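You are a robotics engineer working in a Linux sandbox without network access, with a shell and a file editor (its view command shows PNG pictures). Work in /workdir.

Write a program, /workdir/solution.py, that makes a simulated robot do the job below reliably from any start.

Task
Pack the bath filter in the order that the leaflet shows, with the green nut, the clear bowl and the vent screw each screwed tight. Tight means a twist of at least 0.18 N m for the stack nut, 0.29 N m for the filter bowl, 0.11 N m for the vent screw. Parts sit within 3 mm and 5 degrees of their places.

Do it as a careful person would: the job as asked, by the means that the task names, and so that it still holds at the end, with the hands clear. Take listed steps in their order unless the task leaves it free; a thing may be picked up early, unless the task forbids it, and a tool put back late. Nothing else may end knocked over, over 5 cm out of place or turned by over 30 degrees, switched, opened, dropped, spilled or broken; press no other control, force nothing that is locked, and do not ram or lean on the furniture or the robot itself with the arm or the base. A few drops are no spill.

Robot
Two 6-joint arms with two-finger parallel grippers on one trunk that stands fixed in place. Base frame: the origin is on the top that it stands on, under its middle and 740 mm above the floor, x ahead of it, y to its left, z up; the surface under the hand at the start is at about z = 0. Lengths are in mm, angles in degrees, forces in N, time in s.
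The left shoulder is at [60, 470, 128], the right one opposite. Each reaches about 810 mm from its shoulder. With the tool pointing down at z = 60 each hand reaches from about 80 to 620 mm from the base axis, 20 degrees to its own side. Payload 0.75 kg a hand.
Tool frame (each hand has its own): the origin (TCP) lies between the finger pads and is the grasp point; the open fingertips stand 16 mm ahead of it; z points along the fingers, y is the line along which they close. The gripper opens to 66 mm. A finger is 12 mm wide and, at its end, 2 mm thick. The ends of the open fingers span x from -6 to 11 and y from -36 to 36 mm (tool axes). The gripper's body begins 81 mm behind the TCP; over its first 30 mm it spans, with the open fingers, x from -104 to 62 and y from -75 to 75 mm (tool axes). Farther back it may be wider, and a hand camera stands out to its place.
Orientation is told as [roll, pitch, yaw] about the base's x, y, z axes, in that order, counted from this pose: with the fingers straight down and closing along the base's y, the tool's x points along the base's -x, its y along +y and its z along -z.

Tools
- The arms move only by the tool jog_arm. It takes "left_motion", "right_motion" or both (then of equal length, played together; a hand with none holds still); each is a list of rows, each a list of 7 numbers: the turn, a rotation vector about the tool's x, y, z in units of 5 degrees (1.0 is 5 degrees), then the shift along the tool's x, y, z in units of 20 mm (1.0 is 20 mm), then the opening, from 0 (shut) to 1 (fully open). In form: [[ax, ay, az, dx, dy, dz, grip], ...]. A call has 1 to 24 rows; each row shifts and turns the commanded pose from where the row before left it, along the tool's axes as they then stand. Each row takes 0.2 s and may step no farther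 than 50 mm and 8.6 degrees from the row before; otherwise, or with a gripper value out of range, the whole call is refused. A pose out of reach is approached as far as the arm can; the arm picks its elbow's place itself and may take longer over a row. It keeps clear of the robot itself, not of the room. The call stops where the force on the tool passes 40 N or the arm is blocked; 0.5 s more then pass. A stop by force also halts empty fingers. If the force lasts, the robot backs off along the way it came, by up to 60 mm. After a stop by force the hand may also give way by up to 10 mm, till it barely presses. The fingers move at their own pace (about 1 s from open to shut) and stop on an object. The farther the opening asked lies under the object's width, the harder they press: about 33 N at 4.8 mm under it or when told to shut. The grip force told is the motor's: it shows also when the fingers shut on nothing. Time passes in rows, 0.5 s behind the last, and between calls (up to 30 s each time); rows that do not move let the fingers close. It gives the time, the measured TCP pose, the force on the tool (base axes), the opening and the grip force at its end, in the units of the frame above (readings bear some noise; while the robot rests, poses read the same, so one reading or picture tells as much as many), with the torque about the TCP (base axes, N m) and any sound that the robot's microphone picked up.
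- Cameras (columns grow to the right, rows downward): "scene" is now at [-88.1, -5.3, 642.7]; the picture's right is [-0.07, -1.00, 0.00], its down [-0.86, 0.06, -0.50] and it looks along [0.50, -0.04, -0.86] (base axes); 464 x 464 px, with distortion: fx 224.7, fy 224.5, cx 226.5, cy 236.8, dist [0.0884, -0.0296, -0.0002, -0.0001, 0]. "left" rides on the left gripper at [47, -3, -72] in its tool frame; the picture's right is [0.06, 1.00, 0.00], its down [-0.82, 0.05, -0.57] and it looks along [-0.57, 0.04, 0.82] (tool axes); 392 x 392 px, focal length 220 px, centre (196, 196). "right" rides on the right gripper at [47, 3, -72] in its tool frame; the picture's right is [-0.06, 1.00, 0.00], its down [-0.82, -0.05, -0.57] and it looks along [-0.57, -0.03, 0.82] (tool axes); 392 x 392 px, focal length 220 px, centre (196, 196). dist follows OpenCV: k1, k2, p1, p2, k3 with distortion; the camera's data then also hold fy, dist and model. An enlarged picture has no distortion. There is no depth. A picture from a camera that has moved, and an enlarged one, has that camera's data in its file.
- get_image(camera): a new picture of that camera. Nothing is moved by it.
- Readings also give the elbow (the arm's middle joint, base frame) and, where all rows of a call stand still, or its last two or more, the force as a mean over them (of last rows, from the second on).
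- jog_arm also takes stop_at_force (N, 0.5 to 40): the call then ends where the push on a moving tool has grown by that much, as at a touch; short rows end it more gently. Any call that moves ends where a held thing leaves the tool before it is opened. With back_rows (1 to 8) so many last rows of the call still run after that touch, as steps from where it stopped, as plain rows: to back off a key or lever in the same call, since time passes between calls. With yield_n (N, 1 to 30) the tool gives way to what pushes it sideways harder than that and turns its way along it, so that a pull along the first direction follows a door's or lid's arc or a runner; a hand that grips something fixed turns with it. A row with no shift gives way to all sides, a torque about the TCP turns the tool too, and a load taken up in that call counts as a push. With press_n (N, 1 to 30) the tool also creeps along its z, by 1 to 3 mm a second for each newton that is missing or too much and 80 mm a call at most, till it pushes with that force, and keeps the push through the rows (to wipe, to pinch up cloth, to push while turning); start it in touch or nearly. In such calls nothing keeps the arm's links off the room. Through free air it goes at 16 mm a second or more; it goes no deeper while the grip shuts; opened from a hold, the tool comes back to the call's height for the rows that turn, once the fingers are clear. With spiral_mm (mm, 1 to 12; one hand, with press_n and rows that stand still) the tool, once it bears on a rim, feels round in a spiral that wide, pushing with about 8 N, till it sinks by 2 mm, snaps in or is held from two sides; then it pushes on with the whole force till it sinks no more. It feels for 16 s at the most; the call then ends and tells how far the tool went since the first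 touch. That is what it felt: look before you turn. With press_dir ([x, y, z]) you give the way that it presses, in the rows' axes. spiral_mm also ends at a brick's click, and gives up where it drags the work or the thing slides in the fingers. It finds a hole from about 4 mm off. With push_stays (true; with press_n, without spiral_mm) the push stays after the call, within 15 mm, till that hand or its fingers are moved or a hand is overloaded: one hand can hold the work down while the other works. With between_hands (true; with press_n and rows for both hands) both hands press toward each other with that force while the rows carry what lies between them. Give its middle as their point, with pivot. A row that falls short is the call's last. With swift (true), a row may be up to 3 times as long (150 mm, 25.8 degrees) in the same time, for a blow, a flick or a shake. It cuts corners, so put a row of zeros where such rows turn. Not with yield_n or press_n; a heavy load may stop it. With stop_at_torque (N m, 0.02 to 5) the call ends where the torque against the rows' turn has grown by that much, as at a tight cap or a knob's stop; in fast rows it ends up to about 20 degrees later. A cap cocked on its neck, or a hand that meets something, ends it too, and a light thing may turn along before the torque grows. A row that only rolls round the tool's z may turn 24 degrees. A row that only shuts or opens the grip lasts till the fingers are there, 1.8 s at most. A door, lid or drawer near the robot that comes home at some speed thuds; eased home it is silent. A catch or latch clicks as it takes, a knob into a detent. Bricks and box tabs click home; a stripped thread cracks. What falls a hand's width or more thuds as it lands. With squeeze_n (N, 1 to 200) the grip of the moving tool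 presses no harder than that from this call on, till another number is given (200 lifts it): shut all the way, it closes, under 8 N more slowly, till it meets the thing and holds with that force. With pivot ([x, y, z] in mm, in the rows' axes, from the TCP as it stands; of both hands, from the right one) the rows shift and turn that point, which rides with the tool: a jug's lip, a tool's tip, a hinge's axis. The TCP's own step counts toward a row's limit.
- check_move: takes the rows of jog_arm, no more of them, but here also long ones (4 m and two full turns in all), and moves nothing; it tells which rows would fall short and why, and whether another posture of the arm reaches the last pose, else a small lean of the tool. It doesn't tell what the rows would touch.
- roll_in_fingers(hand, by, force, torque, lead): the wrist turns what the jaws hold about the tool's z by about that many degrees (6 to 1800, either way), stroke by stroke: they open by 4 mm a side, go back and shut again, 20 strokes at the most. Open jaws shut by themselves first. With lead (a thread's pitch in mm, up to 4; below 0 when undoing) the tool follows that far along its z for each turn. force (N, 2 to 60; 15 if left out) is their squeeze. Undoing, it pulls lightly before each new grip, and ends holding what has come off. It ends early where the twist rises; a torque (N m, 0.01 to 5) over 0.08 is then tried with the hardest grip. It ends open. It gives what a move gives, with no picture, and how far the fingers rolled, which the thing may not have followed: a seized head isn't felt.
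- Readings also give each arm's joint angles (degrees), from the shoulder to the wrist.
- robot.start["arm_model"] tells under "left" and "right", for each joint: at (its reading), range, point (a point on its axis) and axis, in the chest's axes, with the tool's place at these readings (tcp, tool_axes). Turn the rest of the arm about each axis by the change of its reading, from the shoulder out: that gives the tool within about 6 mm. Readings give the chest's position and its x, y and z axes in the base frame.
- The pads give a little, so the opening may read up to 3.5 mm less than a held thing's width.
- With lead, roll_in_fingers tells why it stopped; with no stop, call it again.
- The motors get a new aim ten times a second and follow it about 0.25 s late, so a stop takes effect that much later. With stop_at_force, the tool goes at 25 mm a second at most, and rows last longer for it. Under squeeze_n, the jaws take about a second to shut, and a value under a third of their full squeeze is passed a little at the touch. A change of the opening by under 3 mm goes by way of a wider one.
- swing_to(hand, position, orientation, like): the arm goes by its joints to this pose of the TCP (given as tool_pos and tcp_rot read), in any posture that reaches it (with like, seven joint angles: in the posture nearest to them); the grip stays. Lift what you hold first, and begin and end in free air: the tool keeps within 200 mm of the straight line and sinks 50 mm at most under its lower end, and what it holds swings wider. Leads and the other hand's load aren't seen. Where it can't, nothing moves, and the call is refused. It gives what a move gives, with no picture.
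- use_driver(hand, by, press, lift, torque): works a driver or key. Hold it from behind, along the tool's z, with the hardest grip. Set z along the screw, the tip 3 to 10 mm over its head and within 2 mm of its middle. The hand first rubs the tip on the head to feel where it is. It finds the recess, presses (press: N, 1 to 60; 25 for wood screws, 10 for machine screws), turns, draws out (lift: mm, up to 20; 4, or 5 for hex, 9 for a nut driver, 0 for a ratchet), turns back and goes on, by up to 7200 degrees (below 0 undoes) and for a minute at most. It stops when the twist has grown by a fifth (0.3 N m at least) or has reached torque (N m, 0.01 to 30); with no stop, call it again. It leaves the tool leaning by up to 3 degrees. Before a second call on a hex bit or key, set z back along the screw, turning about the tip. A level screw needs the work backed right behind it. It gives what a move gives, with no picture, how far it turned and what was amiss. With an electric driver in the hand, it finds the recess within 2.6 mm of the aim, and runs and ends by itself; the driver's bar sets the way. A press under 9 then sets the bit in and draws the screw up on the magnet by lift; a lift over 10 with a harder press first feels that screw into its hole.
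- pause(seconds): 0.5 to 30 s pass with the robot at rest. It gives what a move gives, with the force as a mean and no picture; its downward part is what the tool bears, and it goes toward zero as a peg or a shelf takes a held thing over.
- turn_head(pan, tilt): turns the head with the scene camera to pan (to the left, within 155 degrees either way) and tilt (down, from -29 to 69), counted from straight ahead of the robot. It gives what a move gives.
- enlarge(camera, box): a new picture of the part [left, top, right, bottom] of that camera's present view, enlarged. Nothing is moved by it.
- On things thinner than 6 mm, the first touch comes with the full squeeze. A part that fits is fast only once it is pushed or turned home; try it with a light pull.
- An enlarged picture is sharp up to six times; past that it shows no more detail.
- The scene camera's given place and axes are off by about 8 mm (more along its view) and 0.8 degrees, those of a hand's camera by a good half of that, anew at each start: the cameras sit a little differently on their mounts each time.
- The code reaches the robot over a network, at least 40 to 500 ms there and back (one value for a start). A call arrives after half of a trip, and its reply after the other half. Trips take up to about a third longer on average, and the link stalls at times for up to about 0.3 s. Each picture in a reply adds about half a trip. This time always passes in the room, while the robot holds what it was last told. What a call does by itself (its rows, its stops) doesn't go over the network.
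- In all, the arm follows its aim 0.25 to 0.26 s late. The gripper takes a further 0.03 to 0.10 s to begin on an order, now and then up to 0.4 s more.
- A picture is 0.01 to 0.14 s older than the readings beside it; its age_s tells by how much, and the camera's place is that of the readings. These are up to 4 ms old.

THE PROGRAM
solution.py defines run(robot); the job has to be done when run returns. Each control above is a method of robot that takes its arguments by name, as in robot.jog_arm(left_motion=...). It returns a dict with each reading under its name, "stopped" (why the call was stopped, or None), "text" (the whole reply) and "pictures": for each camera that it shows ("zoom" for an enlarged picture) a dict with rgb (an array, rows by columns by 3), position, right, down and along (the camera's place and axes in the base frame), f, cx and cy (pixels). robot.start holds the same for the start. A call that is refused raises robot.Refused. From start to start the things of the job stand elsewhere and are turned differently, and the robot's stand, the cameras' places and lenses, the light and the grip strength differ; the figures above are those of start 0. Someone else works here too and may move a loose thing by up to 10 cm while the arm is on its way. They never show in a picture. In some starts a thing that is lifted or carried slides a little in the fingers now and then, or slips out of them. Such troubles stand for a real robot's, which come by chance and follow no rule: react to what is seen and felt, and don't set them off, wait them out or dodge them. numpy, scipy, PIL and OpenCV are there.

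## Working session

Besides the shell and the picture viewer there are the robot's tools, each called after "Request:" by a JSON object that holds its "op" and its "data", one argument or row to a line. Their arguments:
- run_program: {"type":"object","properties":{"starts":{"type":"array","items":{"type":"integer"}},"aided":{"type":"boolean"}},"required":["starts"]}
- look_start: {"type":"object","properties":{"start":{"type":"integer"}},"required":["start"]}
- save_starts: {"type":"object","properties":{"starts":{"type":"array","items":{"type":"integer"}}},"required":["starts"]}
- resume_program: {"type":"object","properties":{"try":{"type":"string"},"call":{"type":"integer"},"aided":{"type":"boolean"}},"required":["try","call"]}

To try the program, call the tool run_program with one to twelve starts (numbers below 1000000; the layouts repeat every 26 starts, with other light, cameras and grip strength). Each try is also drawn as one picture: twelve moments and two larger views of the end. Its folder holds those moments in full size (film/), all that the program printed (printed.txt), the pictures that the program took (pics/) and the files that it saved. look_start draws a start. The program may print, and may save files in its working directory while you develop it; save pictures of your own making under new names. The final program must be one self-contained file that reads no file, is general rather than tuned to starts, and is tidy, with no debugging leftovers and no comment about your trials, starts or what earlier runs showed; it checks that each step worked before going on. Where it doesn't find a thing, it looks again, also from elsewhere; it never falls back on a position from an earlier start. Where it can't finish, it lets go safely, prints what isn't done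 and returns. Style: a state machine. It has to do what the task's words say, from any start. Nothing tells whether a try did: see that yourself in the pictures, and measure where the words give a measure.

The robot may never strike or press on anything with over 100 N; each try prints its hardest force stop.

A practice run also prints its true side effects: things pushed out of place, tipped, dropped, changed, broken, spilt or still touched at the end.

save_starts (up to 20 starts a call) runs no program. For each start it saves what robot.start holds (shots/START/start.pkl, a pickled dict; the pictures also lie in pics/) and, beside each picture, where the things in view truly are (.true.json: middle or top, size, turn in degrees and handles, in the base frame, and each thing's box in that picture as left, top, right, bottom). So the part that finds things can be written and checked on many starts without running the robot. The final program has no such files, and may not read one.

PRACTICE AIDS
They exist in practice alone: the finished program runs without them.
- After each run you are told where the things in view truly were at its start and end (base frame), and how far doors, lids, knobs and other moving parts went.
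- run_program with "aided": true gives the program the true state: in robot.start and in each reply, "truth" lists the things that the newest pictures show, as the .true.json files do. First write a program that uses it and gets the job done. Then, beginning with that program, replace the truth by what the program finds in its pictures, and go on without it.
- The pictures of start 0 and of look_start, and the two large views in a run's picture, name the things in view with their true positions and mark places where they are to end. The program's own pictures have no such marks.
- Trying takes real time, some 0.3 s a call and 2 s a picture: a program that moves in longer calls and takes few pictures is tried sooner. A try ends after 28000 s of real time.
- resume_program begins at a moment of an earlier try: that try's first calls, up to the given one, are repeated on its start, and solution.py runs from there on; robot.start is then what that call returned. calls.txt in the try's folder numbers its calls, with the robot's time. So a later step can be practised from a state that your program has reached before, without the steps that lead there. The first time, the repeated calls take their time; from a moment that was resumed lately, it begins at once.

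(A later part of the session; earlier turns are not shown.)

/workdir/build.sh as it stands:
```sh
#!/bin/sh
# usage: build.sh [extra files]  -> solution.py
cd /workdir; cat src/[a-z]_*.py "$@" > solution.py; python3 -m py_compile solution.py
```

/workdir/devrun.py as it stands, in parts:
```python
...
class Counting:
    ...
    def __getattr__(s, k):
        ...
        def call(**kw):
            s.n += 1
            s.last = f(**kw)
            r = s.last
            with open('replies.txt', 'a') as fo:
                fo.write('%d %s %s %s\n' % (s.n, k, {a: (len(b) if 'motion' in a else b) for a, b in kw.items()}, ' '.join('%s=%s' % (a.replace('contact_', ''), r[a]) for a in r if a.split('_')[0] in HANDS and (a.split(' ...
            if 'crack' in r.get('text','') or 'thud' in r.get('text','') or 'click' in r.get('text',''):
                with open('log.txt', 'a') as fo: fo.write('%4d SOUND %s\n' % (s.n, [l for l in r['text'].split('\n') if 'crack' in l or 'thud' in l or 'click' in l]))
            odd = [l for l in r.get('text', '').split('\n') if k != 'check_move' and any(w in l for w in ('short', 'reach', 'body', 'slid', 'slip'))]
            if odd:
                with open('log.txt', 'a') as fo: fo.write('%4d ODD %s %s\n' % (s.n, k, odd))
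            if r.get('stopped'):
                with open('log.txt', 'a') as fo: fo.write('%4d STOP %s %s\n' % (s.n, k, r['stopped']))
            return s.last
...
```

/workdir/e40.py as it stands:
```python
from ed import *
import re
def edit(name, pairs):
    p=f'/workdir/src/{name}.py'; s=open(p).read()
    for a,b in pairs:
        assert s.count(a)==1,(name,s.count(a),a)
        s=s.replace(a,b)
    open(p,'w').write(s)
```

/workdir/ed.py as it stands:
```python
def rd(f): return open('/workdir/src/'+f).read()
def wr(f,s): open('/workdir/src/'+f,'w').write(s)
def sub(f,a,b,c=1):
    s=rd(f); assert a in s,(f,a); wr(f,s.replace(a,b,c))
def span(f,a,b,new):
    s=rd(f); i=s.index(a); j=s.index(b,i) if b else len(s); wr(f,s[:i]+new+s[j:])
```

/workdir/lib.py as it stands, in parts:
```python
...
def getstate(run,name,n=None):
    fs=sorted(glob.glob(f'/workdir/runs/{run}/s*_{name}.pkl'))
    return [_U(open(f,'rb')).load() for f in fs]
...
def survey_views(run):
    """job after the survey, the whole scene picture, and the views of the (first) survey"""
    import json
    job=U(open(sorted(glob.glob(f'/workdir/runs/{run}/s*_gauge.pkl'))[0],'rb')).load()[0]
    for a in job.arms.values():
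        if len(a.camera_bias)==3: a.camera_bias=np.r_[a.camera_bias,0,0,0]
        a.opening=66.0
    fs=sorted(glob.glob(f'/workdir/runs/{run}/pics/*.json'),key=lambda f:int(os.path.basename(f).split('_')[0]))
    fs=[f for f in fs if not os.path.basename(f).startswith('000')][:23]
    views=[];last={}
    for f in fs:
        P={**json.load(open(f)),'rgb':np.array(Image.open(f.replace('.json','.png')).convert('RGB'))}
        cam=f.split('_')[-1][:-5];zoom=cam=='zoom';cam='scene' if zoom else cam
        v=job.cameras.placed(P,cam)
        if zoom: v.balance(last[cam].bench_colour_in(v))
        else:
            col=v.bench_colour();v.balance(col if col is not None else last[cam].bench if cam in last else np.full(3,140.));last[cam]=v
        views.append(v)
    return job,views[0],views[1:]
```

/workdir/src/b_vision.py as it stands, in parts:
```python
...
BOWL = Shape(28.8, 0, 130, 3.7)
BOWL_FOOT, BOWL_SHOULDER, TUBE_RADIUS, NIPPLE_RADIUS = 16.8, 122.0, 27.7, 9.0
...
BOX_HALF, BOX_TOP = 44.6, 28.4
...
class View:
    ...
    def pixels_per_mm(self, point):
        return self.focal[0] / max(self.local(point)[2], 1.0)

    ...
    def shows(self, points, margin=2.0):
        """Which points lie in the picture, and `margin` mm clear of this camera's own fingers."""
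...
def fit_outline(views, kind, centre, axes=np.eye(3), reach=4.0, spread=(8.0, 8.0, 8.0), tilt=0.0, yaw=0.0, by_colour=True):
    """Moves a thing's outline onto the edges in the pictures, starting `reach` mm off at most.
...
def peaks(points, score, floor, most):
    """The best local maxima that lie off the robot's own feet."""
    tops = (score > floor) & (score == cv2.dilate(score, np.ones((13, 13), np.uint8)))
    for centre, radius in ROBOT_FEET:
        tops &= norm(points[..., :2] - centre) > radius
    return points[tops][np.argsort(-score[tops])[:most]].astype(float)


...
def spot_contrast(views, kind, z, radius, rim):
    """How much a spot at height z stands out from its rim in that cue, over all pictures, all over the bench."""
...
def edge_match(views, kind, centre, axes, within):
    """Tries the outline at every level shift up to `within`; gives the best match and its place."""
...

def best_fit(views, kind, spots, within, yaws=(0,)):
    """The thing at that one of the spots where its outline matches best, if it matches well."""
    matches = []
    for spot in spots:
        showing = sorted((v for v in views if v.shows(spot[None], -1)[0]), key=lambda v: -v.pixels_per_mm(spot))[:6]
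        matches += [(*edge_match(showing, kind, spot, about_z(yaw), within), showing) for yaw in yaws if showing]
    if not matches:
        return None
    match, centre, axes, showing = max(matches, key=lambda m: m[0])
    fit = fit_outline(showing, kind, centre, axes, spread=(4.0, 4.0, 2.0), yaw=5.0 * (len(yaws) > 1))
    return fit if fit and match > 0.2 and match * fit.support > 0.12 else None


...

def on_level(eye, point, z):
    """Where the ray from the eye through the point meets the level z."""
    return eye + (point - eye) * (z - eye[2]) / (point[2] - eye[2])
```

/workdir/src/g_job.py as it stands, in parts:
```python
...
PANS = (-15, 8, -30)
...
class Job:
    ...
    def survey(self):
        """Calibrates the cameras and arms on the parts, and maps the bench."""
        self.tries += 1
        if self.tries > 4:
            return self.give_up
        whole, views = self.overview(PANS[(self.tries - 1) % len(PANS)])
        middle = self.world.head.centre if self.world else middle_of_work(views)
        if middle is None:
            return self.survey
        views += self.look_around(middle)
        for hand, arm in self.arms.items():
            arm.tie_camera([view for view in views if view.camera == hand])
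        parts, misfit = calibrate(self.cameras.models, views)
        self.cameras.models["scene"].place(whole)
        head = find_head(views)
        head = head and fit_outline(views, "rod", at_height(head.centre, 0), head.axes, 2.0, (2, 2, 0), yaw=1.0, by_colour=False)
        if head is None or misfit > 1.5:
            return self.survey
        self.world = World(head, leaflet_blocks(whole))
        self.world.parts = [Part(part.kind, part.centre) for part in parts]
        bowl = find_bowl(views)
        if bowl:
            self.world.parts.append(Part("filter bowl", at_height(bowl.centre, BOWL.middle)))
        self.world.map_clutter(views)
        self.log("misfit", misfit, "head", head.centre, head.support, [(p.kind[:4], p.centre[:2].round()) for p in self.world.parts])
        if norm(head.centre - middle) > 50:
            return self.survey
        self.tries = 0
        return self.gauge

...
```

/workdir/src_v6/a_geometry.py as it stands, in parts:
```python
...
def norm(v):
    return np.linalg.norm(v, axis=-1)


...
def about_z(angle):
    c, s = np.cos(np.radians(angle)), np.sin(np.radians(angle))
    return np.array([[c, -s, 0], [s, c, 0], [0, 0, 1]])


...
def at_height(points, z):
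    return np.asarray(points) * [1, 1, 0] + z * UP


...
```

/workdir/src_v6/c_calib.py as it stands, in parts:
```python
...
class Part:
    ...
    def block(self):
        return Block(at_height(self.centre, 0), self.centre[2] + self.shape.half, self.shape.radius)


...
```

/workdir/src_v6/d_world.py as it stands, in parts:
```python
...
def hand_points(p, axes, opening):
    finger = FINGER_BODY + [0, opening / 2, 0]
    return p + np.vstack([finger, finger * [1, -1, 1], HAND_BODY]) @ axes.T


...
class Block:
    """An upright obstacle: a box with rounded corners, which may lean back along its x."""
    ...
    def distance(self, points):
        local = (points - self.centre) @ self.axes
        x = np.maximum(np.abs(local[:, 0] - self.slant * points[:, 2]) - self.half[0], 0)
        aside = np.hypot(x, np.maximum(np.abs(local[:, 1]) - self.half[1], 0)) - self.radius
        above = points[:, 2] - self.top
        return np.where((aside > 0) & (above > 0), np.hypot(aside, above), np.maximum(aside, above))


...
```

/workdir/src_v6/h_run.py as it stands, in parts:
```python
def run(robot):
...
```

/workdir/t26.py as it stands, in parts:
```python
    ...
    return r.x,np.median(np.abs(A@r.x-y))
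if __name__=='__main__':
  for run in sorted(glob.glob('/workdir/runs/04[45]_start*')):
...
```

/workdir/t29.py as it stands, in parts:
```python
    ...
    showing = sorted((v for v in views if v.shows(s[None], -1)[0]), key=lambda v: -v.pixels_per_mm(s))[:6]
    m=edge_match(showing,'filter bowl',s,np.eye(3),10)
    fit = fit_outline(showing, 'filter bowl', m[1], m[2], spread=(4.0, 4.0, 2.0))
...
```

```bash
cd /workdir && sed -i "s#f'/workdir/runs/{run}/s\*_gauge.pkl'))\[0\]#f'/workdir/runs/{run}/s*_choose.pkl'))[0]#" lib.py && cat > t30.py <<'E'
from lib import *
from multiprocessing import Pool
def one(run):
    try: job,whole,views=survey_views(run)
    except Exception as e: return run+' '+repr(e)
    b=[p.centre for p in job.world.parts if p.kind=='filter bowl']
    true=b[0] if b else np.array([291,-34,65.])
    out=[]
    for vs in (views,views[:6]):
        t=time.time()
        points,nipple = spot_contrast(vs, "dark", 127.0, 9, (12, 22))
        spots=peaks(points,nipple,0.15,200);d=norm(spots[:,:2]-true[:2])
        ms=[]
        for s in spots[:60]:
            s=at_height(s,65)
            showing = sorted((v for v in vs if v.shows(s[None], -1)[0]), key=lambda v: -v.pixels_per_mm(s))[:6]
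            ms.append(edge_match(showing,'filter bowl',s,np.eye(3),8)[0] if showing else 0)
        ms=np.array(ms);near=d[:60]<15
        f=best_fit(vs,'filter bowl',[at_height(s,65) for s in spots[:40]],8)
        out.append('rank %2d/%d (%.0f) match %.2f other %.2f fit %s %.1fs'%(d.argmin(),len(d),d.min(),ms[near].max(initial=0),ms[~near].max(),f and '%.1f %.2f'%(norm((f.centre-true)[:2]),f.support),time.time()-t))
    return '%s %s %s'%(run,true[:2].round(),' | '.join(out))
if __name__=='__main__':
    runs=[os.path.basename(r) for r in sorted(glob.glob('/workdir/runs/04[1345]_start*'))]
    for l in Pool(2).map(one,runs): print(l)
E
time python3 t30.py
```

```text
041_start12 [ 395. -173.] rank  8/92 (1) match 0.35 other 0.21 fit 0.0 0.77 1.5s | rank 21/70 (3) match 0.35 other 0.27 fit 0.2 0.82 0.4s
041_start17 [476.  16.] rank 14/122 (2) match 0.38 other 0.09 fit 0.0 0.86 1.7s | rank 18/79 (4) match 0.38 other 0.19 fit 1.2 0.85 0.5s
041_start18 [294. -36.] rank 22/114 (2) match 0.19 other 0.09 fit None 1.8s | rank 58/83 (4) match 0.22 other 0.17 fit None 0.5s
041_start19 [ 473. -218.] rank 17/120 (1) match 0.32 other 0.18 fit 0.0 0.71 1.9s | rank 51/94 (3) match 0.31 other 0.22 fit None 0.5s
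041_start20 [ 483. -305.] rank 12/121 (3) match 0.34 other 0.13 fit 0.1 0.76 1.4s | rank 48/83 (1) match 0.32 other 0.19 fit None 0.4s
041_start21 [ 473. -211.] rank 13/114 (3) match 0.33 other 0.15 fit 0.0 0.68 2.0s | rank 50/92 (3) match 0.29 other 0.17 fit None 0.5s
041_start23 [458. -51.] rank  7/109 (1) match 0.40 other 0.14 fit 0.0 0.81 1.8s | rank 22/63 (1) match 0.38 other 0.27 fit 2.2 0.72 0.5s
041_start24 [ 492. -335.] rank 12/102 (2) match 0.34 other 0.13 fit 0.2 0.73 1.7s | rank 32/66 (2) match 0.35 other 0.22 fit 0.6 0.82 0.5s
041_start25 [ 397. -339.] rank 22/117 (2) match 0.33 other 0.12 fit 0.0 0.67 1.7s | rank 25/78 (2) match 0.35 other 0.16 fit 0.9 0.78 0.7s
041_start4 [ 285. -196.] rank  8/115 (2) match 0.37 other 0.13 fit 0.0 0.82 1.6s | rank 22/78 (2) match 0.38 other 0.23 fit 0.9 0.79 0.5s
043_start17 KeyError('scene')
044_start104 [ 463. -236.] rank 10/108 (1) match 0.37 other 0.15 fit 0.1 0.77 1.8s | rank 22/72 (1) match 0.37 other 0.18 fit 1.3 0.72 0.6s
044_start105 [ 309. -415.] rank 10/110 (3) match 0.31 other 0.16 fit 0.1 0.66 1.6s | rank 17/91 (3) match 0.33 other 0.23 fit 0.3 0.71 0.6s
044_start106 [ 186. -239.] rank 18/126 (4) match 0.31 other 0.10 fit 0.0 0.70 1.7s | rank 45/75 (2) match 0.31 other 0.17 fit None 0.5s
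044_start107 [ 249. -199.] rank  7/105 (2) match 0.34 other 0.12 fit 0.0 0.77 1.7s | rank 43/83 (2) match 0.34 other 0.17 fit None 0.5s
044_start108 [ 282. -196.] rank  8/93 (1) match 0.34 other 0.12 fit 0.0 0.73 1.7s | rank 23/64 (3) match 0.35 other 0.16 fit 0.2 0.74 0.5s
044_start109 [ 483. -218.] rank  7/100 (4) match 0.38 other 0.10 fit 0.0 0.75 1.9s | rank 25/66 (0) match 0.39 other 0.16 fit 1.9 0.78 0.6s
044_start110 [ 345. -249.] rank  7/116 (2) match 0.36 other 0.09 fit 0.1 0.82 1.8s | rank 10/65 (3) match 0.40 other 0.15 fit 0.3 0.88 0.5s
044_start111 [ 457. -260.] rank 13/123 (2) match 0.40 other 0.11 fit 0.0 0.80 1.7s | rank 34/82 (2) match 0.37 other 0.22 fit 4.7 0.78 0.5s
044_start112 [291. -32.] rank 16/107 (1) match 0.27 other 0.19 fit 0.5 0.62 2.2s | rank 41/60 (3) match 0.30 other 0.18 fit None 0.5s
044_start113 [ 435. -360.] rank  8/99 (0) match 0.31 other 0.14 fit 0.0 0.68 1.6s | rank 31/76 (0) match 0.33 other 0.19 fit 1.3 0.74 0.5s
044_start114 [ 476. -207.] rank 12/111 (2) match 0.35 other 0.13 fit 0.0 0.78 2.0s | rank 22/66 (2) match 0.42 other 0.26 fit 1.2 0.80 0.6s
044_start115 [ 430. -315.] rank  7/111 (2) match 0.37 other 0.10 fit 0.1 0.79 1.7s | rank 32/77 (2) match 0.33 other 0.26 fit 0.8 0.70 0.5s
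045_start116 [ 397. -174.] rank  4/93 (2) match 0.37 other 0.22 fit 0.0 0.77 2.0s | rank 18/67 (2) match 0.38 other 0.26 fit 0.9 0.80 0.5s
045_start117 [ 438. -315.] rank  6/129 (0) match 0.36 other 0.16 fit 0.0 0.78 1.5s | rank 27/74 (0) match 0.34 other 0.19 fit 0.8 0.80 0.6s
045_start118 [  74. -262.] rank  5/104 (3) match 0.34 other 0.12 fit 0.1 0.68 2.2s | rank 58/82 (3) match 0.29 other 0.17 fit None 0.7s
045_start119 [ 425. -262.] rank  5/106 (3) match 0.38 other 0.11 fit 0.0 0.82 1.7s | rank 27/78 (3) match 0.35 other 0.27 fit 0.1 0.77 0.5s
045_start120 [ 404. -288.] rank 17/96 (3) match 0.29 other 0.15 fit 0.0 0.74 1.6s | rank 36/91 (1) match 0.38 other 0.21 fit 0.4 0.76 0.5s
045_start121 [478.  16.] rank 13/108 (3) match 0.41 other 0.11 fit 1.4 0.83 1.6s | rank 25/78 (3) match 0.40 other 0.19 fit 0.0 0.80 0.5s
045_start122 [294. -36.] rank 17/104 (2) match 0.29 other 0.13 fit 0.0 0.68 1.7s | rank 45/74 (2) match 0.29 other 0.18 fit None 0.5s
045_start123 [ 468. -218.] rank 12/126 (1) match 0.33 other 0.16 fit 0.0 0.74 1.7s | rank 40/88 (1) match 0.31 other 0.20 fit None 0.6s
045_start124 [ 482. -306.] rank  9/107 (2) match 0.38 other 0.13 fit 0.0 0.81 1.9s | rank 40/79 (2) match 0.35 other 0.18 fit None 0.7s
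045_start125 [ 475. -212.] rank 16/132 (1) match 0.39 other 0.16 fit 0.0 0.75 1.4s | rank 43/88 (3) match 0.38 other 0.18 fit None 0.4s
045_start131 [ 312. -416.] rank  7/99 (1) match 0.35 other 0.23 fit 0.0 0.69 2.4s | rank 17/91 (1) match 0.35 other 0.22 fit 0.7 0.72 0.5s
045_start138 [291. -34.] rank  5/111 (1) match 0.28 other 0.11 fit 0.5 0.65 2.0s | rank 42/72 (4) match 0.29 other 0.18 fit None 0.5s
real	0m54.512s
user	1m20.577s
sys	0m1.063s
```

```bash
cd /workdir && sed -n 300,335p src/b_vision.py && cat > t30.py <<'E'
from lib import *
from multiprocessing import Pool
def one(run):
    try: job,whole,views=survey_views(run)
    except Exception as e: return run+' '+repr(e)
    b=[p.centre for p in job.world.parts if p.kind=='filter bowl']
    true=b[0] if b else np.array([291,-34,65.])
    out=[]
    for vs in (views,views[:6]):
        t=time.time()
        points,nipple = spot_contrast(vs, "dark", 127.0, 9, (12, 22))
        spots=peaks(points,nipple,0.15,200)
        ms=[]
        for s in spots:
            s=at_height(s,65)
            showing = sorted((v for v in vs if v.shows(s[None], -1)[0]), key=lambda v: -v.pixels_per_mm(s))[:6]
            if showing: ms.append((*edge_match(showing,'filter bowl',s,np.eye(3),6),showing))
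        ms.sort(key=lambda m:-m[0]);T=[];F=[]
        for m,c,ax,sh in ms[:6]:
            f=fit_outline(sh,'filter bowl',c,ax,spread=(4.,4.,2.))
            g=f and fit_outline(sh,'filter bowl',f.centre,ax,1.5,(1,1,1),by_colour=False)
            if g: (T if norm((c-true)[:2])<12 else F).append((m,f.support,g.support))
        out.append('T %s F %s %.1fs'%(np.array(T[:1]).ravel(),np.max(F,0),time.time()-t))
    return '%s %s'%(run,' | '.join(out))
if __name__=='__main__':
    runs=[os.path.basename(r) for r in sorted(glob.glob('/workdir/runs/04[145]_start*'))]
    for l in Pool(2).map(one,runs): print(l)
E
time python3 t30.py
```

```text
def rims(kind, eye):
    """All edges that a close picture shows of a thing, in its own frame."""
    if kind == "rod":
        return rod_outline(eye)
    shape = ALL_SHAPES[kind]
    pile = sections(kind)
    outline = circle(shape.bore, shape.half, 20 if shape.bore < 10 else 48)[:None if shape.bore else 0]
    if kind == "seal ring":
        under = circle(shape.bore, -shape.half)
        outline += under[~facing(under, eye)]
    for radius, low, high in pile:
        ends = circle(radius, low, int(16 + 1.5 * radius)) + circle(radius, high, int(16 + 1.5 * radius))
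        front = ends.outward @ unit(at_height(eye, 0))
        if radius != TUBE_RADIUS:
            outline += ends[(front if kind == "filter bowl" and radius == BOWL.radius else np.abs(front)) > 0.2]
        if norm(eye[:2]) > max(0.35 * abs(eye[2]), 2 * radius) and high - low > 3.7:
            outline += flanks(radius, low + 1, high - 1, eye, int(np.clip(high - low, 5, 16)))
    if kind == "seal ring":
        return outline[(outline.points[:, 2] > 0) | facing(outline, eye) | (norm(outline.points[:, :2]) < shape.bore + 1)]
    return outline[~hidden(outline.points, eye, [solid(pile[::2] if kind == "filter bowl" else pile, margin=-0.3)])]


def trace(view, image, points, along, outward, reach):
    """Looks across each projected edge for the place where `image` falls, or its channels change, most steeply.

    Gives the places found, the directions looked in, and the height of the step there.
    """
    uv = view.project(points)
    tangent = view.project(points + 0.05 * along) - uv
    normal = unit(tangent[:, ::-1] * [1, -1] + 1e-12)
    normal *= np.where(((view.project(points + 0.05 * outward) - uv) * normal).sum(1) < 0, -1, 1)[:, None]
    step = 0.5
    offsets = step * np.arange(-np.ceil(reach / step) - 4, np.ceil(reach / step) + 5)
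    profile = view.sample(image, uv[:, None] + offsets[None, :, None] * normal[:, None])
    blur = max(1.5, 0.25 * reach)
    slope = -ndimage.gaussian_filter1d(profile, blur, axis=1, order=1, mode="nearest")
041_start12 T [0.35 0.77 0.69] F [0.21 0.41 0.35] 2.8s | T [0.35 0.82 0.75] F [0.27 0.47 0.37] 0.7s
041_start17 T [0.38 0.86 0.71] F [0.11 0.18 0.25] 2.6s | T [0.38 0.85 0.78] F [0.19 0.37 0.34] 0.5s
041_start18 T [0.19 0.51 0.54] F [0.13 0.34 0.38] 2.2s | T [0.22 0.6  0.67] F [0.16 0.32 0.33] 1.0s
041_start19 T [0.32 0.71 0.7 ] F [0.16 0.26 0.4 ] 2.7s | T [0.31 0.71 0.73] F [0.22 0.31 0.44] 0.7s
041_start20 T [0.34 0.76 0.63] F [0.12 0.2  0.28] 2.4s | T [0.32 0.72 0.84] F [0.19 0.31 0.35] 0.5s
041_start21 T [0.33 0.68 0.7 ] F [0.15 0.28 0.36] 2.1s | T [0.29 0.69 0.78] F [0.17 0.23 0.38] 0.5s
041_start23 T [0.4  0.81 0.72] F [0.12 0.2  0.32] 1.8s | T [0.38 0.72 0.69] F [0.27 0.4  0.49] 0.5s
041_start24 T [0.34 0.73 0.49] F [0.13 0.26 0.28] 2.1s | T [0.35 0.82 0.78] F [0.22 0.45 0.38] 0.5s
041_start25 T [0.33 0.67 0.6 ] F [0.12 0.29 0.35] 2.5s | T [0.35 0.78 0.72] F [0.16 0.29 0.29] 0.7s
041_start4 T [0.37 0.82 0.74] F [0.13 0.19 0.27] 2.7s | T [0.38 0.79 0.77] F [0.17 0.29 0.33] 0.7s
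044_start104 T [0.37 0.77 0.67] F [0.15 0.24 0.36] 2.4s | T [0.37 0.72 0.73] F [0.15 0.33 0.52] 0.7s
044_start105 T [0.31 0.66 0.57] F [0.13 0.23 0.34] 2.3s | T [0.33 0.71 0.63] F [0.2  0.49 0.39] 0.6s
044_start106 T [0.31 0.7  0.62] F [0.13 0.18 0.29] 2.4s | T [0.31 0.79 0.72] F [0.17 0.2  0.25] 0.6s
044_start107 T [0.34 0.77 0.69] F [0.12 0.18 0.3 ] 2.1s | T [0.34 0.76 0.73] F [0.17 0.29 0.35] 0.7s
044_start108 T [0.34 0.73 0.71] F [0.13 0.21 0.33] 2.5s | T [0.35 0.74 0.71] F [0.16 0.26 0.35] 1.2s
044_start109 T [0.38 0.75 0.65] F [0.1  0.23 0.33] 2.3s | T [0.39 0.78 0.78] F [0.14 0.2  0.31] 1.0s
044_start110 T [0.36 0.82 0.62] F [0.09 0.15 0.29] 2.6s | T [0.4  0.88 0.66] F [0.15 0.25 0.35] 0.7s
044_start111 T [0.4  0.8  0.65] F [0.27 0.43 0.43] 2.7s | T [0.37 0.78 0.78] F [0.17 0.36 0.31] 0.8s
044_start112 T [0.27 0.62 0.59] F [0.17 0.27 0.36] 2.1s | T [0.3  0.61 0.67] F [0.18 0.22 0.33] 0.4s
044_start113 T [0.31 0.68 0.66] F [0.15 0.22 0.31] 2.3s | T [0.33 0.74 0.77] F [0.19 0.26 0.4 ] 0.5s
044_start114 T [0.35 0.78 0.73] F [0.14 0.44 0.39] 2.7s | T [0.42 0.8  0.73] F [0.26 0.48 0.43] 0.8s
044_start115 T [0.37 0.79 0.53] F [0.13 0.24 0.32] 2.1s | T [0.33 0.7  0.65] F [0.26 0.48 0.37] 0.5s
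045_start116 T [0.37 0.77 0.73] F [0.22 0.38 0.34] 2.3s | T [0.38 0.8  0.81] F [0.26 0.43 0.39] 0.8s
045_start117 T [0.36 0.78 0.46] F [0.15 0.33 0.38] 2.7s | T [0.34 0.8  0.77] F [0.18 0.23 0.31] 0.8s
045_start118 T [0.34 0.68 0.63] F [0.13 0.22 0.26] 2.2s | T [0.29 0.68 0.74] F [0.17 0.18 0.26] 0.7s
045_start119 T [0.38 0.82 0.76] F [0.18 0.46 0.38] 2.1s | T [0.35 0.77 0.86] F [0.23 0.44 0.38] 0.6s
045_start120 T [0.29 0.74 0.6 ] F [0.15 0.23 0.37] 2.1s | T [0.38 0.76 0.69] F [0.21 0.47 0.39] 0.5s
045_start121 T [0.41 0.83 0.67] F [0.12 0.31 0.37] 2.3s | T [0.4  0.8  0.77] F [0.19 0.38 0.46] 0.6s
045_start122 T [0.29 0.68 0.74] F [0.11 0.23 0.39] 2.5s | T [0.29 0.66 0.71] F [0.14 0.3  0.27] 0.8s
045_start123 T [0.33 0.74 0.68] F [0.16 0.25 0.31] 2.2s | T [0.31 0.65 0.78] F [0.2  0.35 0.34] 0.6s
045_start124 T [0.38 0.81 0.61] F [0.13 0.28 0.33] 2.1s | T [0.35 0.77 0.79] F [0.17 0.26 0.37] 0.5s
045_start125 T [0.39 0.75 0.65] F [0.16 0.26 0.36] 2.0s | T [0.38 0.63 0.74] F [0.18 0.34 0.35] 0.5s
045_start131 T [0.35 0.69 0.51] F [0.16 0.46 0.38] 2.0s | T [0.35 0.72 0.62] F [0.18 0.35 0.35] 0.6s
045_start138 T [0.28 0.65 0.64] F [0.12 0.16 0.25] 2.0s | T [0.29 0.63 0.64] F [0.18 0.25 0.27] 0.5s
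real	1m4.138s
user	1m37.685s
sys	0m1.692s
```

```bash
cd /workdir && cat > e46.py <<'E'
from e40 import edit
s=open('src/b_vision.py').read()
a=s.index('def best_fit(');b=s.index('def on_level(')
new='''def best_fits(views, kind, spots, within, most, yaws=(0,)):
    """The thing as fitted at those of the spots where its outline matches best, each with its match and its pictures."""
    matches = []
    for spot in spots:
        showing = sorted((v for v in views if v.shows(spot[None], -1)[0]), key=lambda v: -v.pixels_per_mm(spot))[:6]
        matches += [(*edge_match(showing, kind, spot, about_z(yaw), within), showing) for yaw in yaws if showing]
    for match, centre, axes, showing in sorted(matches, key=lambda m: -m[0])[:most]:
        fit = fit_outline(showing, kind, centre, axes, spread=(4.0, 4.0, 2.0), yaw=5.0 * (len(yaws) > 1))
        if fit:
            yield fit, match, showing


def find_head(views):
    spots = peaks(*spot_contrast(views, "head", BOX_TOP, 43, (68, 85)), 0.15, 3)
    fits = best_fits(views, "head", [at_height(spot, 0) for spot in spots], 22, 1, range(-40, 41, 8))
    return next((fit for fit, match, _ in fits if match > 0.2 and match * fit.support > 0.12), None)


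def find_bowl(views):
    """Tries the clear bowl under every dark spot that may be its nipple."""
    spots = peaks(*spot_contrast(views, "dark", BOWL.high - 3, NIPPLE_RADIUS, (12, 22)), 0.15, 150)
    best = 0.98, None
    for fit, _, showing in best_fits(views, "filter bowl", [at_height(spot, BOWL.middle) for spot in spots], 6, 6):
        close = fit_outline(showing, fit.kind, fit.centre, reach=1.5, spread=(1, 1, 1), by_colour=False)
        if close and fit.support + close.support > best[0]:
            best = fit.support + close.support, fit
    return best[1]


'''
open('src/b_vision.py','w').write(s[:a]+new+s[b:])
edit('g_job',[("""        if norm(head.centre - middle) > 50:
            return self.survey
""","""        if norm(head.centre - middle) > 50 or (bowl is None and self.tries < len(PANS)):
            return self.survey
""")])
E
python3 e46.py; cat > t31.py <<'E'
from lib import *
from multiprocessing import Pool
def one(run):
    job,whole,views=survey_views(run)
    b=[p.centre for p in job.world.parts if p.kind=='filter bowl']
    true=b[0] if b else np.array([291,-34,65.])
    out=[]
    for vs in (views,views[:6]):
        f=find_bowl(vs);h=find_head(vs)
        out.append('%s %s'%(f and round(norm((f.centre-true)[:2]),1),h and round(norm((h.centre-job.world.head.centre)[:2]),1)))
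    return '%s %s'%(run[9:],' | '.join(out))
if __name__=='__main__':
    runs=[os.path.basename(r) for r in sorted(glob.glob('/workdir/runs/04[145]_start*'))]
    print(';  '.join(Pool(2).map(one,runs)))
E
python3 t31.py; sed -n 1,75p runs/045_start138/log.txt | cut -c1-170 | tail -62
```

```text
12 0.0 0.1 | 0.2 0.4;  17 0.0 0.1 | 1.2 1.1;  18 1.5 1.4 | 2.9 2.2;  19 0.0 0.8 | 5.7 1.2;  20 0.1 0.8 | 0.9 6.3;  21 0.0 0.8 | 5.2 1.9;  23 0.0 1.0 | 2.2 2.3;  24 0.2 0.2 | 0.6 1.9;  25 0.0 0.2 | 0.9 0.5;  4 0.0 0.8 | 0.9 4.8;  104 0.1 0.2 | 1.3 17.4;  105 0.1 1.1 | 0.3 2.9;  106 0.0 0.4 | 3.3 0.7;  107 0.0 0.2 | 0.8 14.8;  108 0.0 0.4 | 0.2 17.1;  109 0.0 0.2 | 1.9 16.1;  110 0.1 0.2 | 0.3 0.5;  111 0.0 0.2 | 4.7 1.2;  112 0.5 None | 3.3 None;  113 0.0 0.2 | 1.3 15.4;  114 0.0 1.2 | 1.2 3.1;  115 0.1 0.4 | 0.8 5.0;  116 0.0 0.3 | 0.9 14.1;  117 0.0 0.7 | 0.8 1.3;  118 0.1 0.1 | 1.7 14.7;  119 0.0 0.4 | 0.1 19.0;  120 0.0 0.9 | 0.4 2.9;  121 1.4 0.7 | 0.0 0.4;  122 0.0 0.6 | 4.2 3.2;  123 0.0 0.1 | 2.2 7.7;  124 0.0 0.4 | 1.3 4.2;  125 0.0 0.2 | 3.6 2.0;  131 0.0 0.4 | 0.7 1.0;  138 0.5 1.1 | 0.7 1.8
  62  132.4 force [-7.5  5.1  0.7]
  63  134.0 shut 55.20 [ 0.85 -0.76  3.65]
  64  135.7 == carry 0
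  65  139.9 == align 0
  71    0.0   error left [-0.69 -0.5  -0.9 ]
  71    0.0   error right [ 0.11 -0.07  0.13]
  71    0.0 rod [v5]
  71    0.0 rod [v6]
  71    0.0 held 55.20 ([-1.52 -1.    4.72], 0.78, 0.75, 0.58)
  71    0.0 == insert 0
  73  150.8   sink [ 0.06  0.93 -1.05]
  74  151.7   sink [1.87 1.09 1.18]
  74  151.7   centre [1.87 1.09 1.18]
  75  152.6   centre [1.6  0.91 1.07]
  76  153.5   centre [-0.41  0.38  0.17]
  77  154.4   centre [-0.07  0.56  0.17]
  78  155.3   centre [-0.07  0.56  0.07]
  80  157.8 entered [-4.19 -0.35 -3.82]
  80  157.8 == align 0
  85    0.0   error left [-0.83 -0.58 -0.96]
  85    0.0   error right None
  85    0.0 rod [v7]
  85    0.0 rod [v8]
  85    0.0 held 55.20 ([ 0.16 -0.24 -0.08], 0.60, 0.75, 0.50)
  85    0.0 == insert 0
  87  162.7   sink [-0.45 -0.49  0.2 ]
  87  162.7   centre [-0.45 -0.49  0.2 ]
  88  163.6   centre [ 0.39 -0.12  0.7 ]
  89  165.2 entered [-4.29 -0.06 -3.3 ]
  89  165.2 == align 0
  94    0.0   error left [-0.68 -0.46 -0.94]
  94    0.0   error right [ 0.02 -0.01  0.05]
  94    0.0 rod [v9]
  94    0.0 rod [v10]
  94    0.0 held 55.20 ([-0.33  0.24  0.33], 0.03, 0.76, 0.55)
  94    0.0 == insert 0
  96  170.1   sink [-1.02 -0.9   0.2 ]
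  96  170.1   centre [-1.02 -0.9   0.2 ]
  97  170.9   centre [0.07 0.02 0.9 ]
  98  172.6 entered [-4.07  0.16 -2.89]
  98  172.6 == align 0
 103    0.0   error left [-0.41 -0.28 -1.14]
 103    0.0   error right [ 0.19 -0.13  0.4 ]
 103    0.0 rod [v11]
 103    0.0 rod [v12]
 103    0.0 held 55.20 ([-0.14 -0.22  0.33], 0.10, 0.77, 0.54)
 103    0.0 == insert 0
 105  177.4   sink [-0.65 -0.91  0.27]
 105  177.4   centre [-0.65 -0.91  0.27]
 106  178.3   centre [-0.11 -0.63  0.68]
 107  179.1   centre [-0.2  -0.58  0.47]
 108  180.0   centre [0.22 0.23 0.58]
 109  181.9 entered [-3.49  0.54 -2.91]
 109  181.9 == align 0
 114    0.0   error left [-0.6  -0.41 -0.94]
 114    0.0   error right None
 114    0.0 rod [v13]
 114    0.0 rod [v14]
 114    0.0 held 55.20 ([-0.11 -0.63  0.03], 0.28, 0.76, 0.55)
 114    0.0 == insert 0
 116  187.2   sink [ 0.38  0.61 -0.68]
 116  187.2   centre [ 0.38  0.61 -0.68]
```

```bash
cd /workdir && cat > t32.py <<'E'
from lib import *
for job,name,n in getstate('045_start138','align')[1:4]:
    arm=job.hold.arm;pts=hand_points(*arm.pose,arm.opening)
    b=Block(np.array([291,-34,0.]),122,27.7)
    d=b.distance(pts);print(n,arm.hand,d.min(),pts[d.argmin()])
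E
python3 t32.py; cat > t33.py <<'E'
from lib import *
from multiprocessing import Pool
def one(run):
    job,whole,views=survey_views(run)
    true=job.world.head.centre;out=[]
    for vs in (views,views[:6]):
        pts,sc=spot_contrast(vs, "head", BOX_TOP, 43, (68, 85))
        spots = peaks(pts,sc, 0.1, 5);T=[];F=[]
        for s in spots:
          for fit,m,sh in best_fits(vs,'head',[at_height(s,0)],22,1,range(-40,41,8)):
            g=fit_outline(sh, "rod", at_height(fit.centre, 0), fit.axes, 2.0, (2, 2, 0), yaw=1.0, by_colour=False)
            (T if norm((fit.centre-true)[:2])<20 else F).append((norm((s-true)[:2]),norm((fit.centre-true)[:2]),m,fit.support,g.support if g else 0))
        out.append('T %s F %s'%(np.array(T[:1]).ravel(),np.max(F,0)[2:] if F else None))
    return '%s %s'%(run[9:],' | '.join(out))
if __name__=='__main__':
    runs=[os.path.basename(r) for r in sorted(glob.glob('/workdir/runs/04[145]_start*'))]
    print('\n'.join(Pool(2).map(one,runs)))
E
python3 t33.py
```

```text
80 left 3.7262827802991474 [319.71 -21.23 119.3 ]
89 left 3.732930189848023 [319.98 -21.83 119.17]
98 left 3.81408244204982 [320.86 -23.94 118.75]
12 T [2.   0.1  0.33 0.68 0.86] F [0.05 0.1  0.21] | T [0.87 0.37 0.33 0.66 0.88] F [0.09 0.16 0.39]
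17 T [2.44 0.14 0.31 0.61 0.83] F [0.07 0.12 0.28] | T [3.18 1.14 0.32 0.63 0.89] F [0.12 0.22 0.26]
18 T [4.47 1.39 0.29 0.46 0.44] F [0.04 0.04 0.12] | T [3.8  2.19 0.31 0.56 0.82] F [0.07 0.05 0.05]
19 T [1.69 0.76 0.37 0.65 0.78] F [0.09 0.21 0.4 ] | T [2.23 1.24 0.36 0.62 0.85] F [0.17 0.22 0.12]
20 T [3.71 0.81 0.34 0.59 0.59] F [0.12 0.26 0.36] | T [3.71 6.33 0.35 0.69 0.62] F [0.17 0.31 0.34]
21 T [5.47 0.83 0.36 0.65 0.79] F [0.07 0.17 0.33] | T [5.2  1.95 0.37 0.69 0.75] F [0.16 0.28 0.45]
23 T [4.02 0.98 0.34 0.68 0.72] F [0.06 0.16 0.27] | T [16.74  2.32  0.37  0.79  0.85] F [0.15 0.37 0.17]
24 T [0.85 0.18 0.34 0.81 0.75] F [0.04 0.07 0.21] | T [3.15 1.9  0.33 0.72 0.86] F [0.1  0.2  0.13]
25 T [1.44 0.16 0.34 0.73 0.79] F [0.06 0.09 0.2 ] | T [2.15 0.46 0.36 0.75 0.86] F [0.08 0.13 0.14]
4 T [2.15 0.75 0.34 0.49 0.81] F [0.08 0.13 0.19] | T [3.55 4.79 0.38 0.64 0.89] F [0.1  0.15 0.22]
104 T [1.07 0.21 0.3  0.58 0.78] F [0.07 0.18 0.3 ] | T [ 6.36 17.39  0.3   0.54  0.61] F [0.12 0.3  0.38]
105 T [3.4  1.15 0.35 0.64 0.71] F [0.1  0.22 0.46] | T [5.56 2.94 0.38 0.77 0.88] F [0.15 0.31 0.18]
106 T [2.06 0.4  0.33 0.79 0.76] F [0.07 0.14 0.21] | T [1.64 0.66 0.37 0.81 0.81] F [0.06 0.08 0.07]
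107 T [3.22 0.24 0.29 0.51 0.82] F [0.12 0.22 0.27] | T [ 7.24 14.82  0.32  0.59  0.65] F [0.17 0.29 0.27]
108 T [5.38 0.43 0.3  0.54 0.82] F [0.11 0.23 0.22] | T [ 7.05 17.1   0.32  0.64  0.58] F [0.15 0.33 0.3 ]
109 T [3.68 0.16 0.28 0.51 0.77] F [0.08 0.14 0.29] | T [ 4.44 16.12  0.3   0.56  0.62] F [0.13 0.25 0.29]
110 T [1.76 0.22 0.33 0.69 0.87] F [0.04 0.08 0.21] | T [4.24 0.48 0.34 0.69 0.91] F None
111 T [1.18 0.18 0.35 0.78 0.77] F [0.07 0.25 0.35] | T [1.7  1.22 0.36 0.78 0.83] F [0.11 0.25 0.04]
112 T [6.12 0.5  0.26 0.45 0.73] F [0.06 0.07 0.17] | T [11.08  3.75  0.23  0.34  0.76] F [0.11 0.17 0.18]
113 T [1.02 0.15 0.31 0.58 0.67] F [0.09 0.17 0.31] | T [ 6.5  15.39  0.3   0.64  0.6 ] F [0.11 0.25 0.31]
114 T [8.12 1.17 0.33 0.6  0.75] F [0.08 0.13 0.12] | T [1.91 3.07 0.37 0.68 0.83] F [0.08 0.12 0.12]
115 T [4.58 0.42 0.32 0.58 0.63] F [0.08 0.14 0.28] | T [7.32 4.99 0.3  0.63 0.6 ] F [0.1  0.25 0.21]
116 T [2.76 0.28 0.28 0.53 0.82] F [0.1  0.18 0.22] | T [ 2.76 14.08  0.3   0.6   0.61] F [0.14 0.3  0.24]
117 T [5.18 0.71 0.33 0.63 0.8 ] F [0.05 0.15 0.18] | T [0.31 1.28 0.37 0.8  0.86] F [0.09 0.25 0.21]
118 T [1.22 0.09 0.3  0.52 0.88] F [0.08 0.17 0.29] | T [ 1.22 14.74  0.3   0.59  0.61] F [0.12 0.23 0.26]
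119 T [6.54 0.43 0.31 0.56 0.66] F [0.15 0.28 0.36] | T [11.51 19.01  0.31  0.57  0.53] F [0.18 0.33 0.17]
120 T [2.83 0.94 0.34 0.63 0.8 ] F [0.07 0.22 0.38] | T [5.18 2.86 0.39 0.85 0.88] F [0.16 0.36 0.12]
121 T [5.08 0.75 0.32 0.61 0.74] F [0.07 0.19 0.32] | T [5.07 0.38 0.34 0.51 0.82] F None
122 T [6.25 0.59 0.27 0.52 0.73] F [0.07 0.18 0.41] | T [6.58 3.16 0.28 0.6  0.77] F None
123 T [3.12 0.09 0.31 0.56 0.71] F [0.1  0.21 0.4 ] | T [7.   7.7  0.28 0.64 0.52] F [0.16 0.3  0.29]
124 T [2.46 0.42 0.34 0.67 0.71] F [0.07 0.17 0.3 ] | T [3.72 4.23 0.35 0.6  0.85] F [0.1  0.26 0.23]
125 T [4.01 0.24 0.34 0.75 0.72] F [0.06 0.17 0.33] | T [4.76 1.98 0.35 0.66 0.77] F [0.14 0.25 0.32]
131 T [2.48 0.36 0.35 0.7  0.79] F [0.09 0.2  0.4 ] | T [4.11 1.03 0.37 0.73 0.87] F [0.16 0.35 0.09]
138 T [10.12  1.07  0.28  0.56  0.73] F [0.1  0.19 0.16] | T [16.1   1.77  0.25  0.5   0.78] F [0.17 0.35 0.18]
```

```bash
cd /workdir && cat > e47.py <<'E'
from e40 import edit
edit('b_vision',[("if match > 0.2 and match * fit.support > 0.12), None)","if match > 0.2 and fit.support > 0.3), None)")])
edit('f_plan',[("all(block.distance(points).min() > 8 for block in blocks)","all(block.distance(points).min() > 11 for block in blocks)")])
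E
python3 e47.py && ./build.sh devrun.py && python3 chk.py; cat dig.py
```

```text
undefined set()
unused ['persistent_id', 'persistent_load']
unknown attrs {'__dict__'}
unused attrs set()
import sys,re,glob
from collections import Counter
for run in sys.argv[1:]:
  for d in sorted(glob.glob(f'/workdir/runs/{run}*'),key=lambda d:int(d.split('start')[1])):
    L=open(d+'/log.txt').read().split('\n');out=[];st='';step=0;cnt=Counter();tw={};pl={}
    for i,l in enumerate(L):
        w=l.split()
        if len(w)<3: continue
        if w[2]=='==':
            st,step=w[3],int(w[4]);cnt[st,step]+=1
            if st in('back_off','lost','search','set_aside','give_up') or (st in('align','inspect','survey') and cnt[st,step]>1): out.append(f'{st}{step}@{w[0]}')
        elif w[1]=='STOP' and 'torque' not in l: out.append(f'STOP[{st}{step}@{w[0]}:{"F" if "force on" in l else "push" if "push" in l else l[20:70]}]')
        elif w[1]=='ODD': out.append(f'ODD[{st}{step}@{w[0]}]')
        elif w[1]=='SOUND': out.append(f'SOUND[{st}{step}@{w[0]} {l[12:60]}]')
        elif w[2]=='twist': tw.setdefault(step,[]).append(w[4])
        elif w[2]=='placed' and '(' in l:
            v=re.findall(r'-?\d+\.?\d*',l.split('placed')[1]); pl[step]=(float(v[2]),float(v[5]))
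        elif w[2]=='held':
            v=re.findall(r'-?\d+\.?\d*',l.split('held')[1])
            if len(v)<7 or float(v[4])>5 or float(v[6])<0.5: out.append(f'held{step}@{w[0]}={v[1:]}')
    print(d.split('/')[-1],' '.join(out));print('    tw',{k:' '.join(v[-5:]) for k,v in tw.items()},'placed',{k:v for k,v in pl.items() if k in(0,12,13,14) or abs(v[0])>2 or v[1]<0.55})
```

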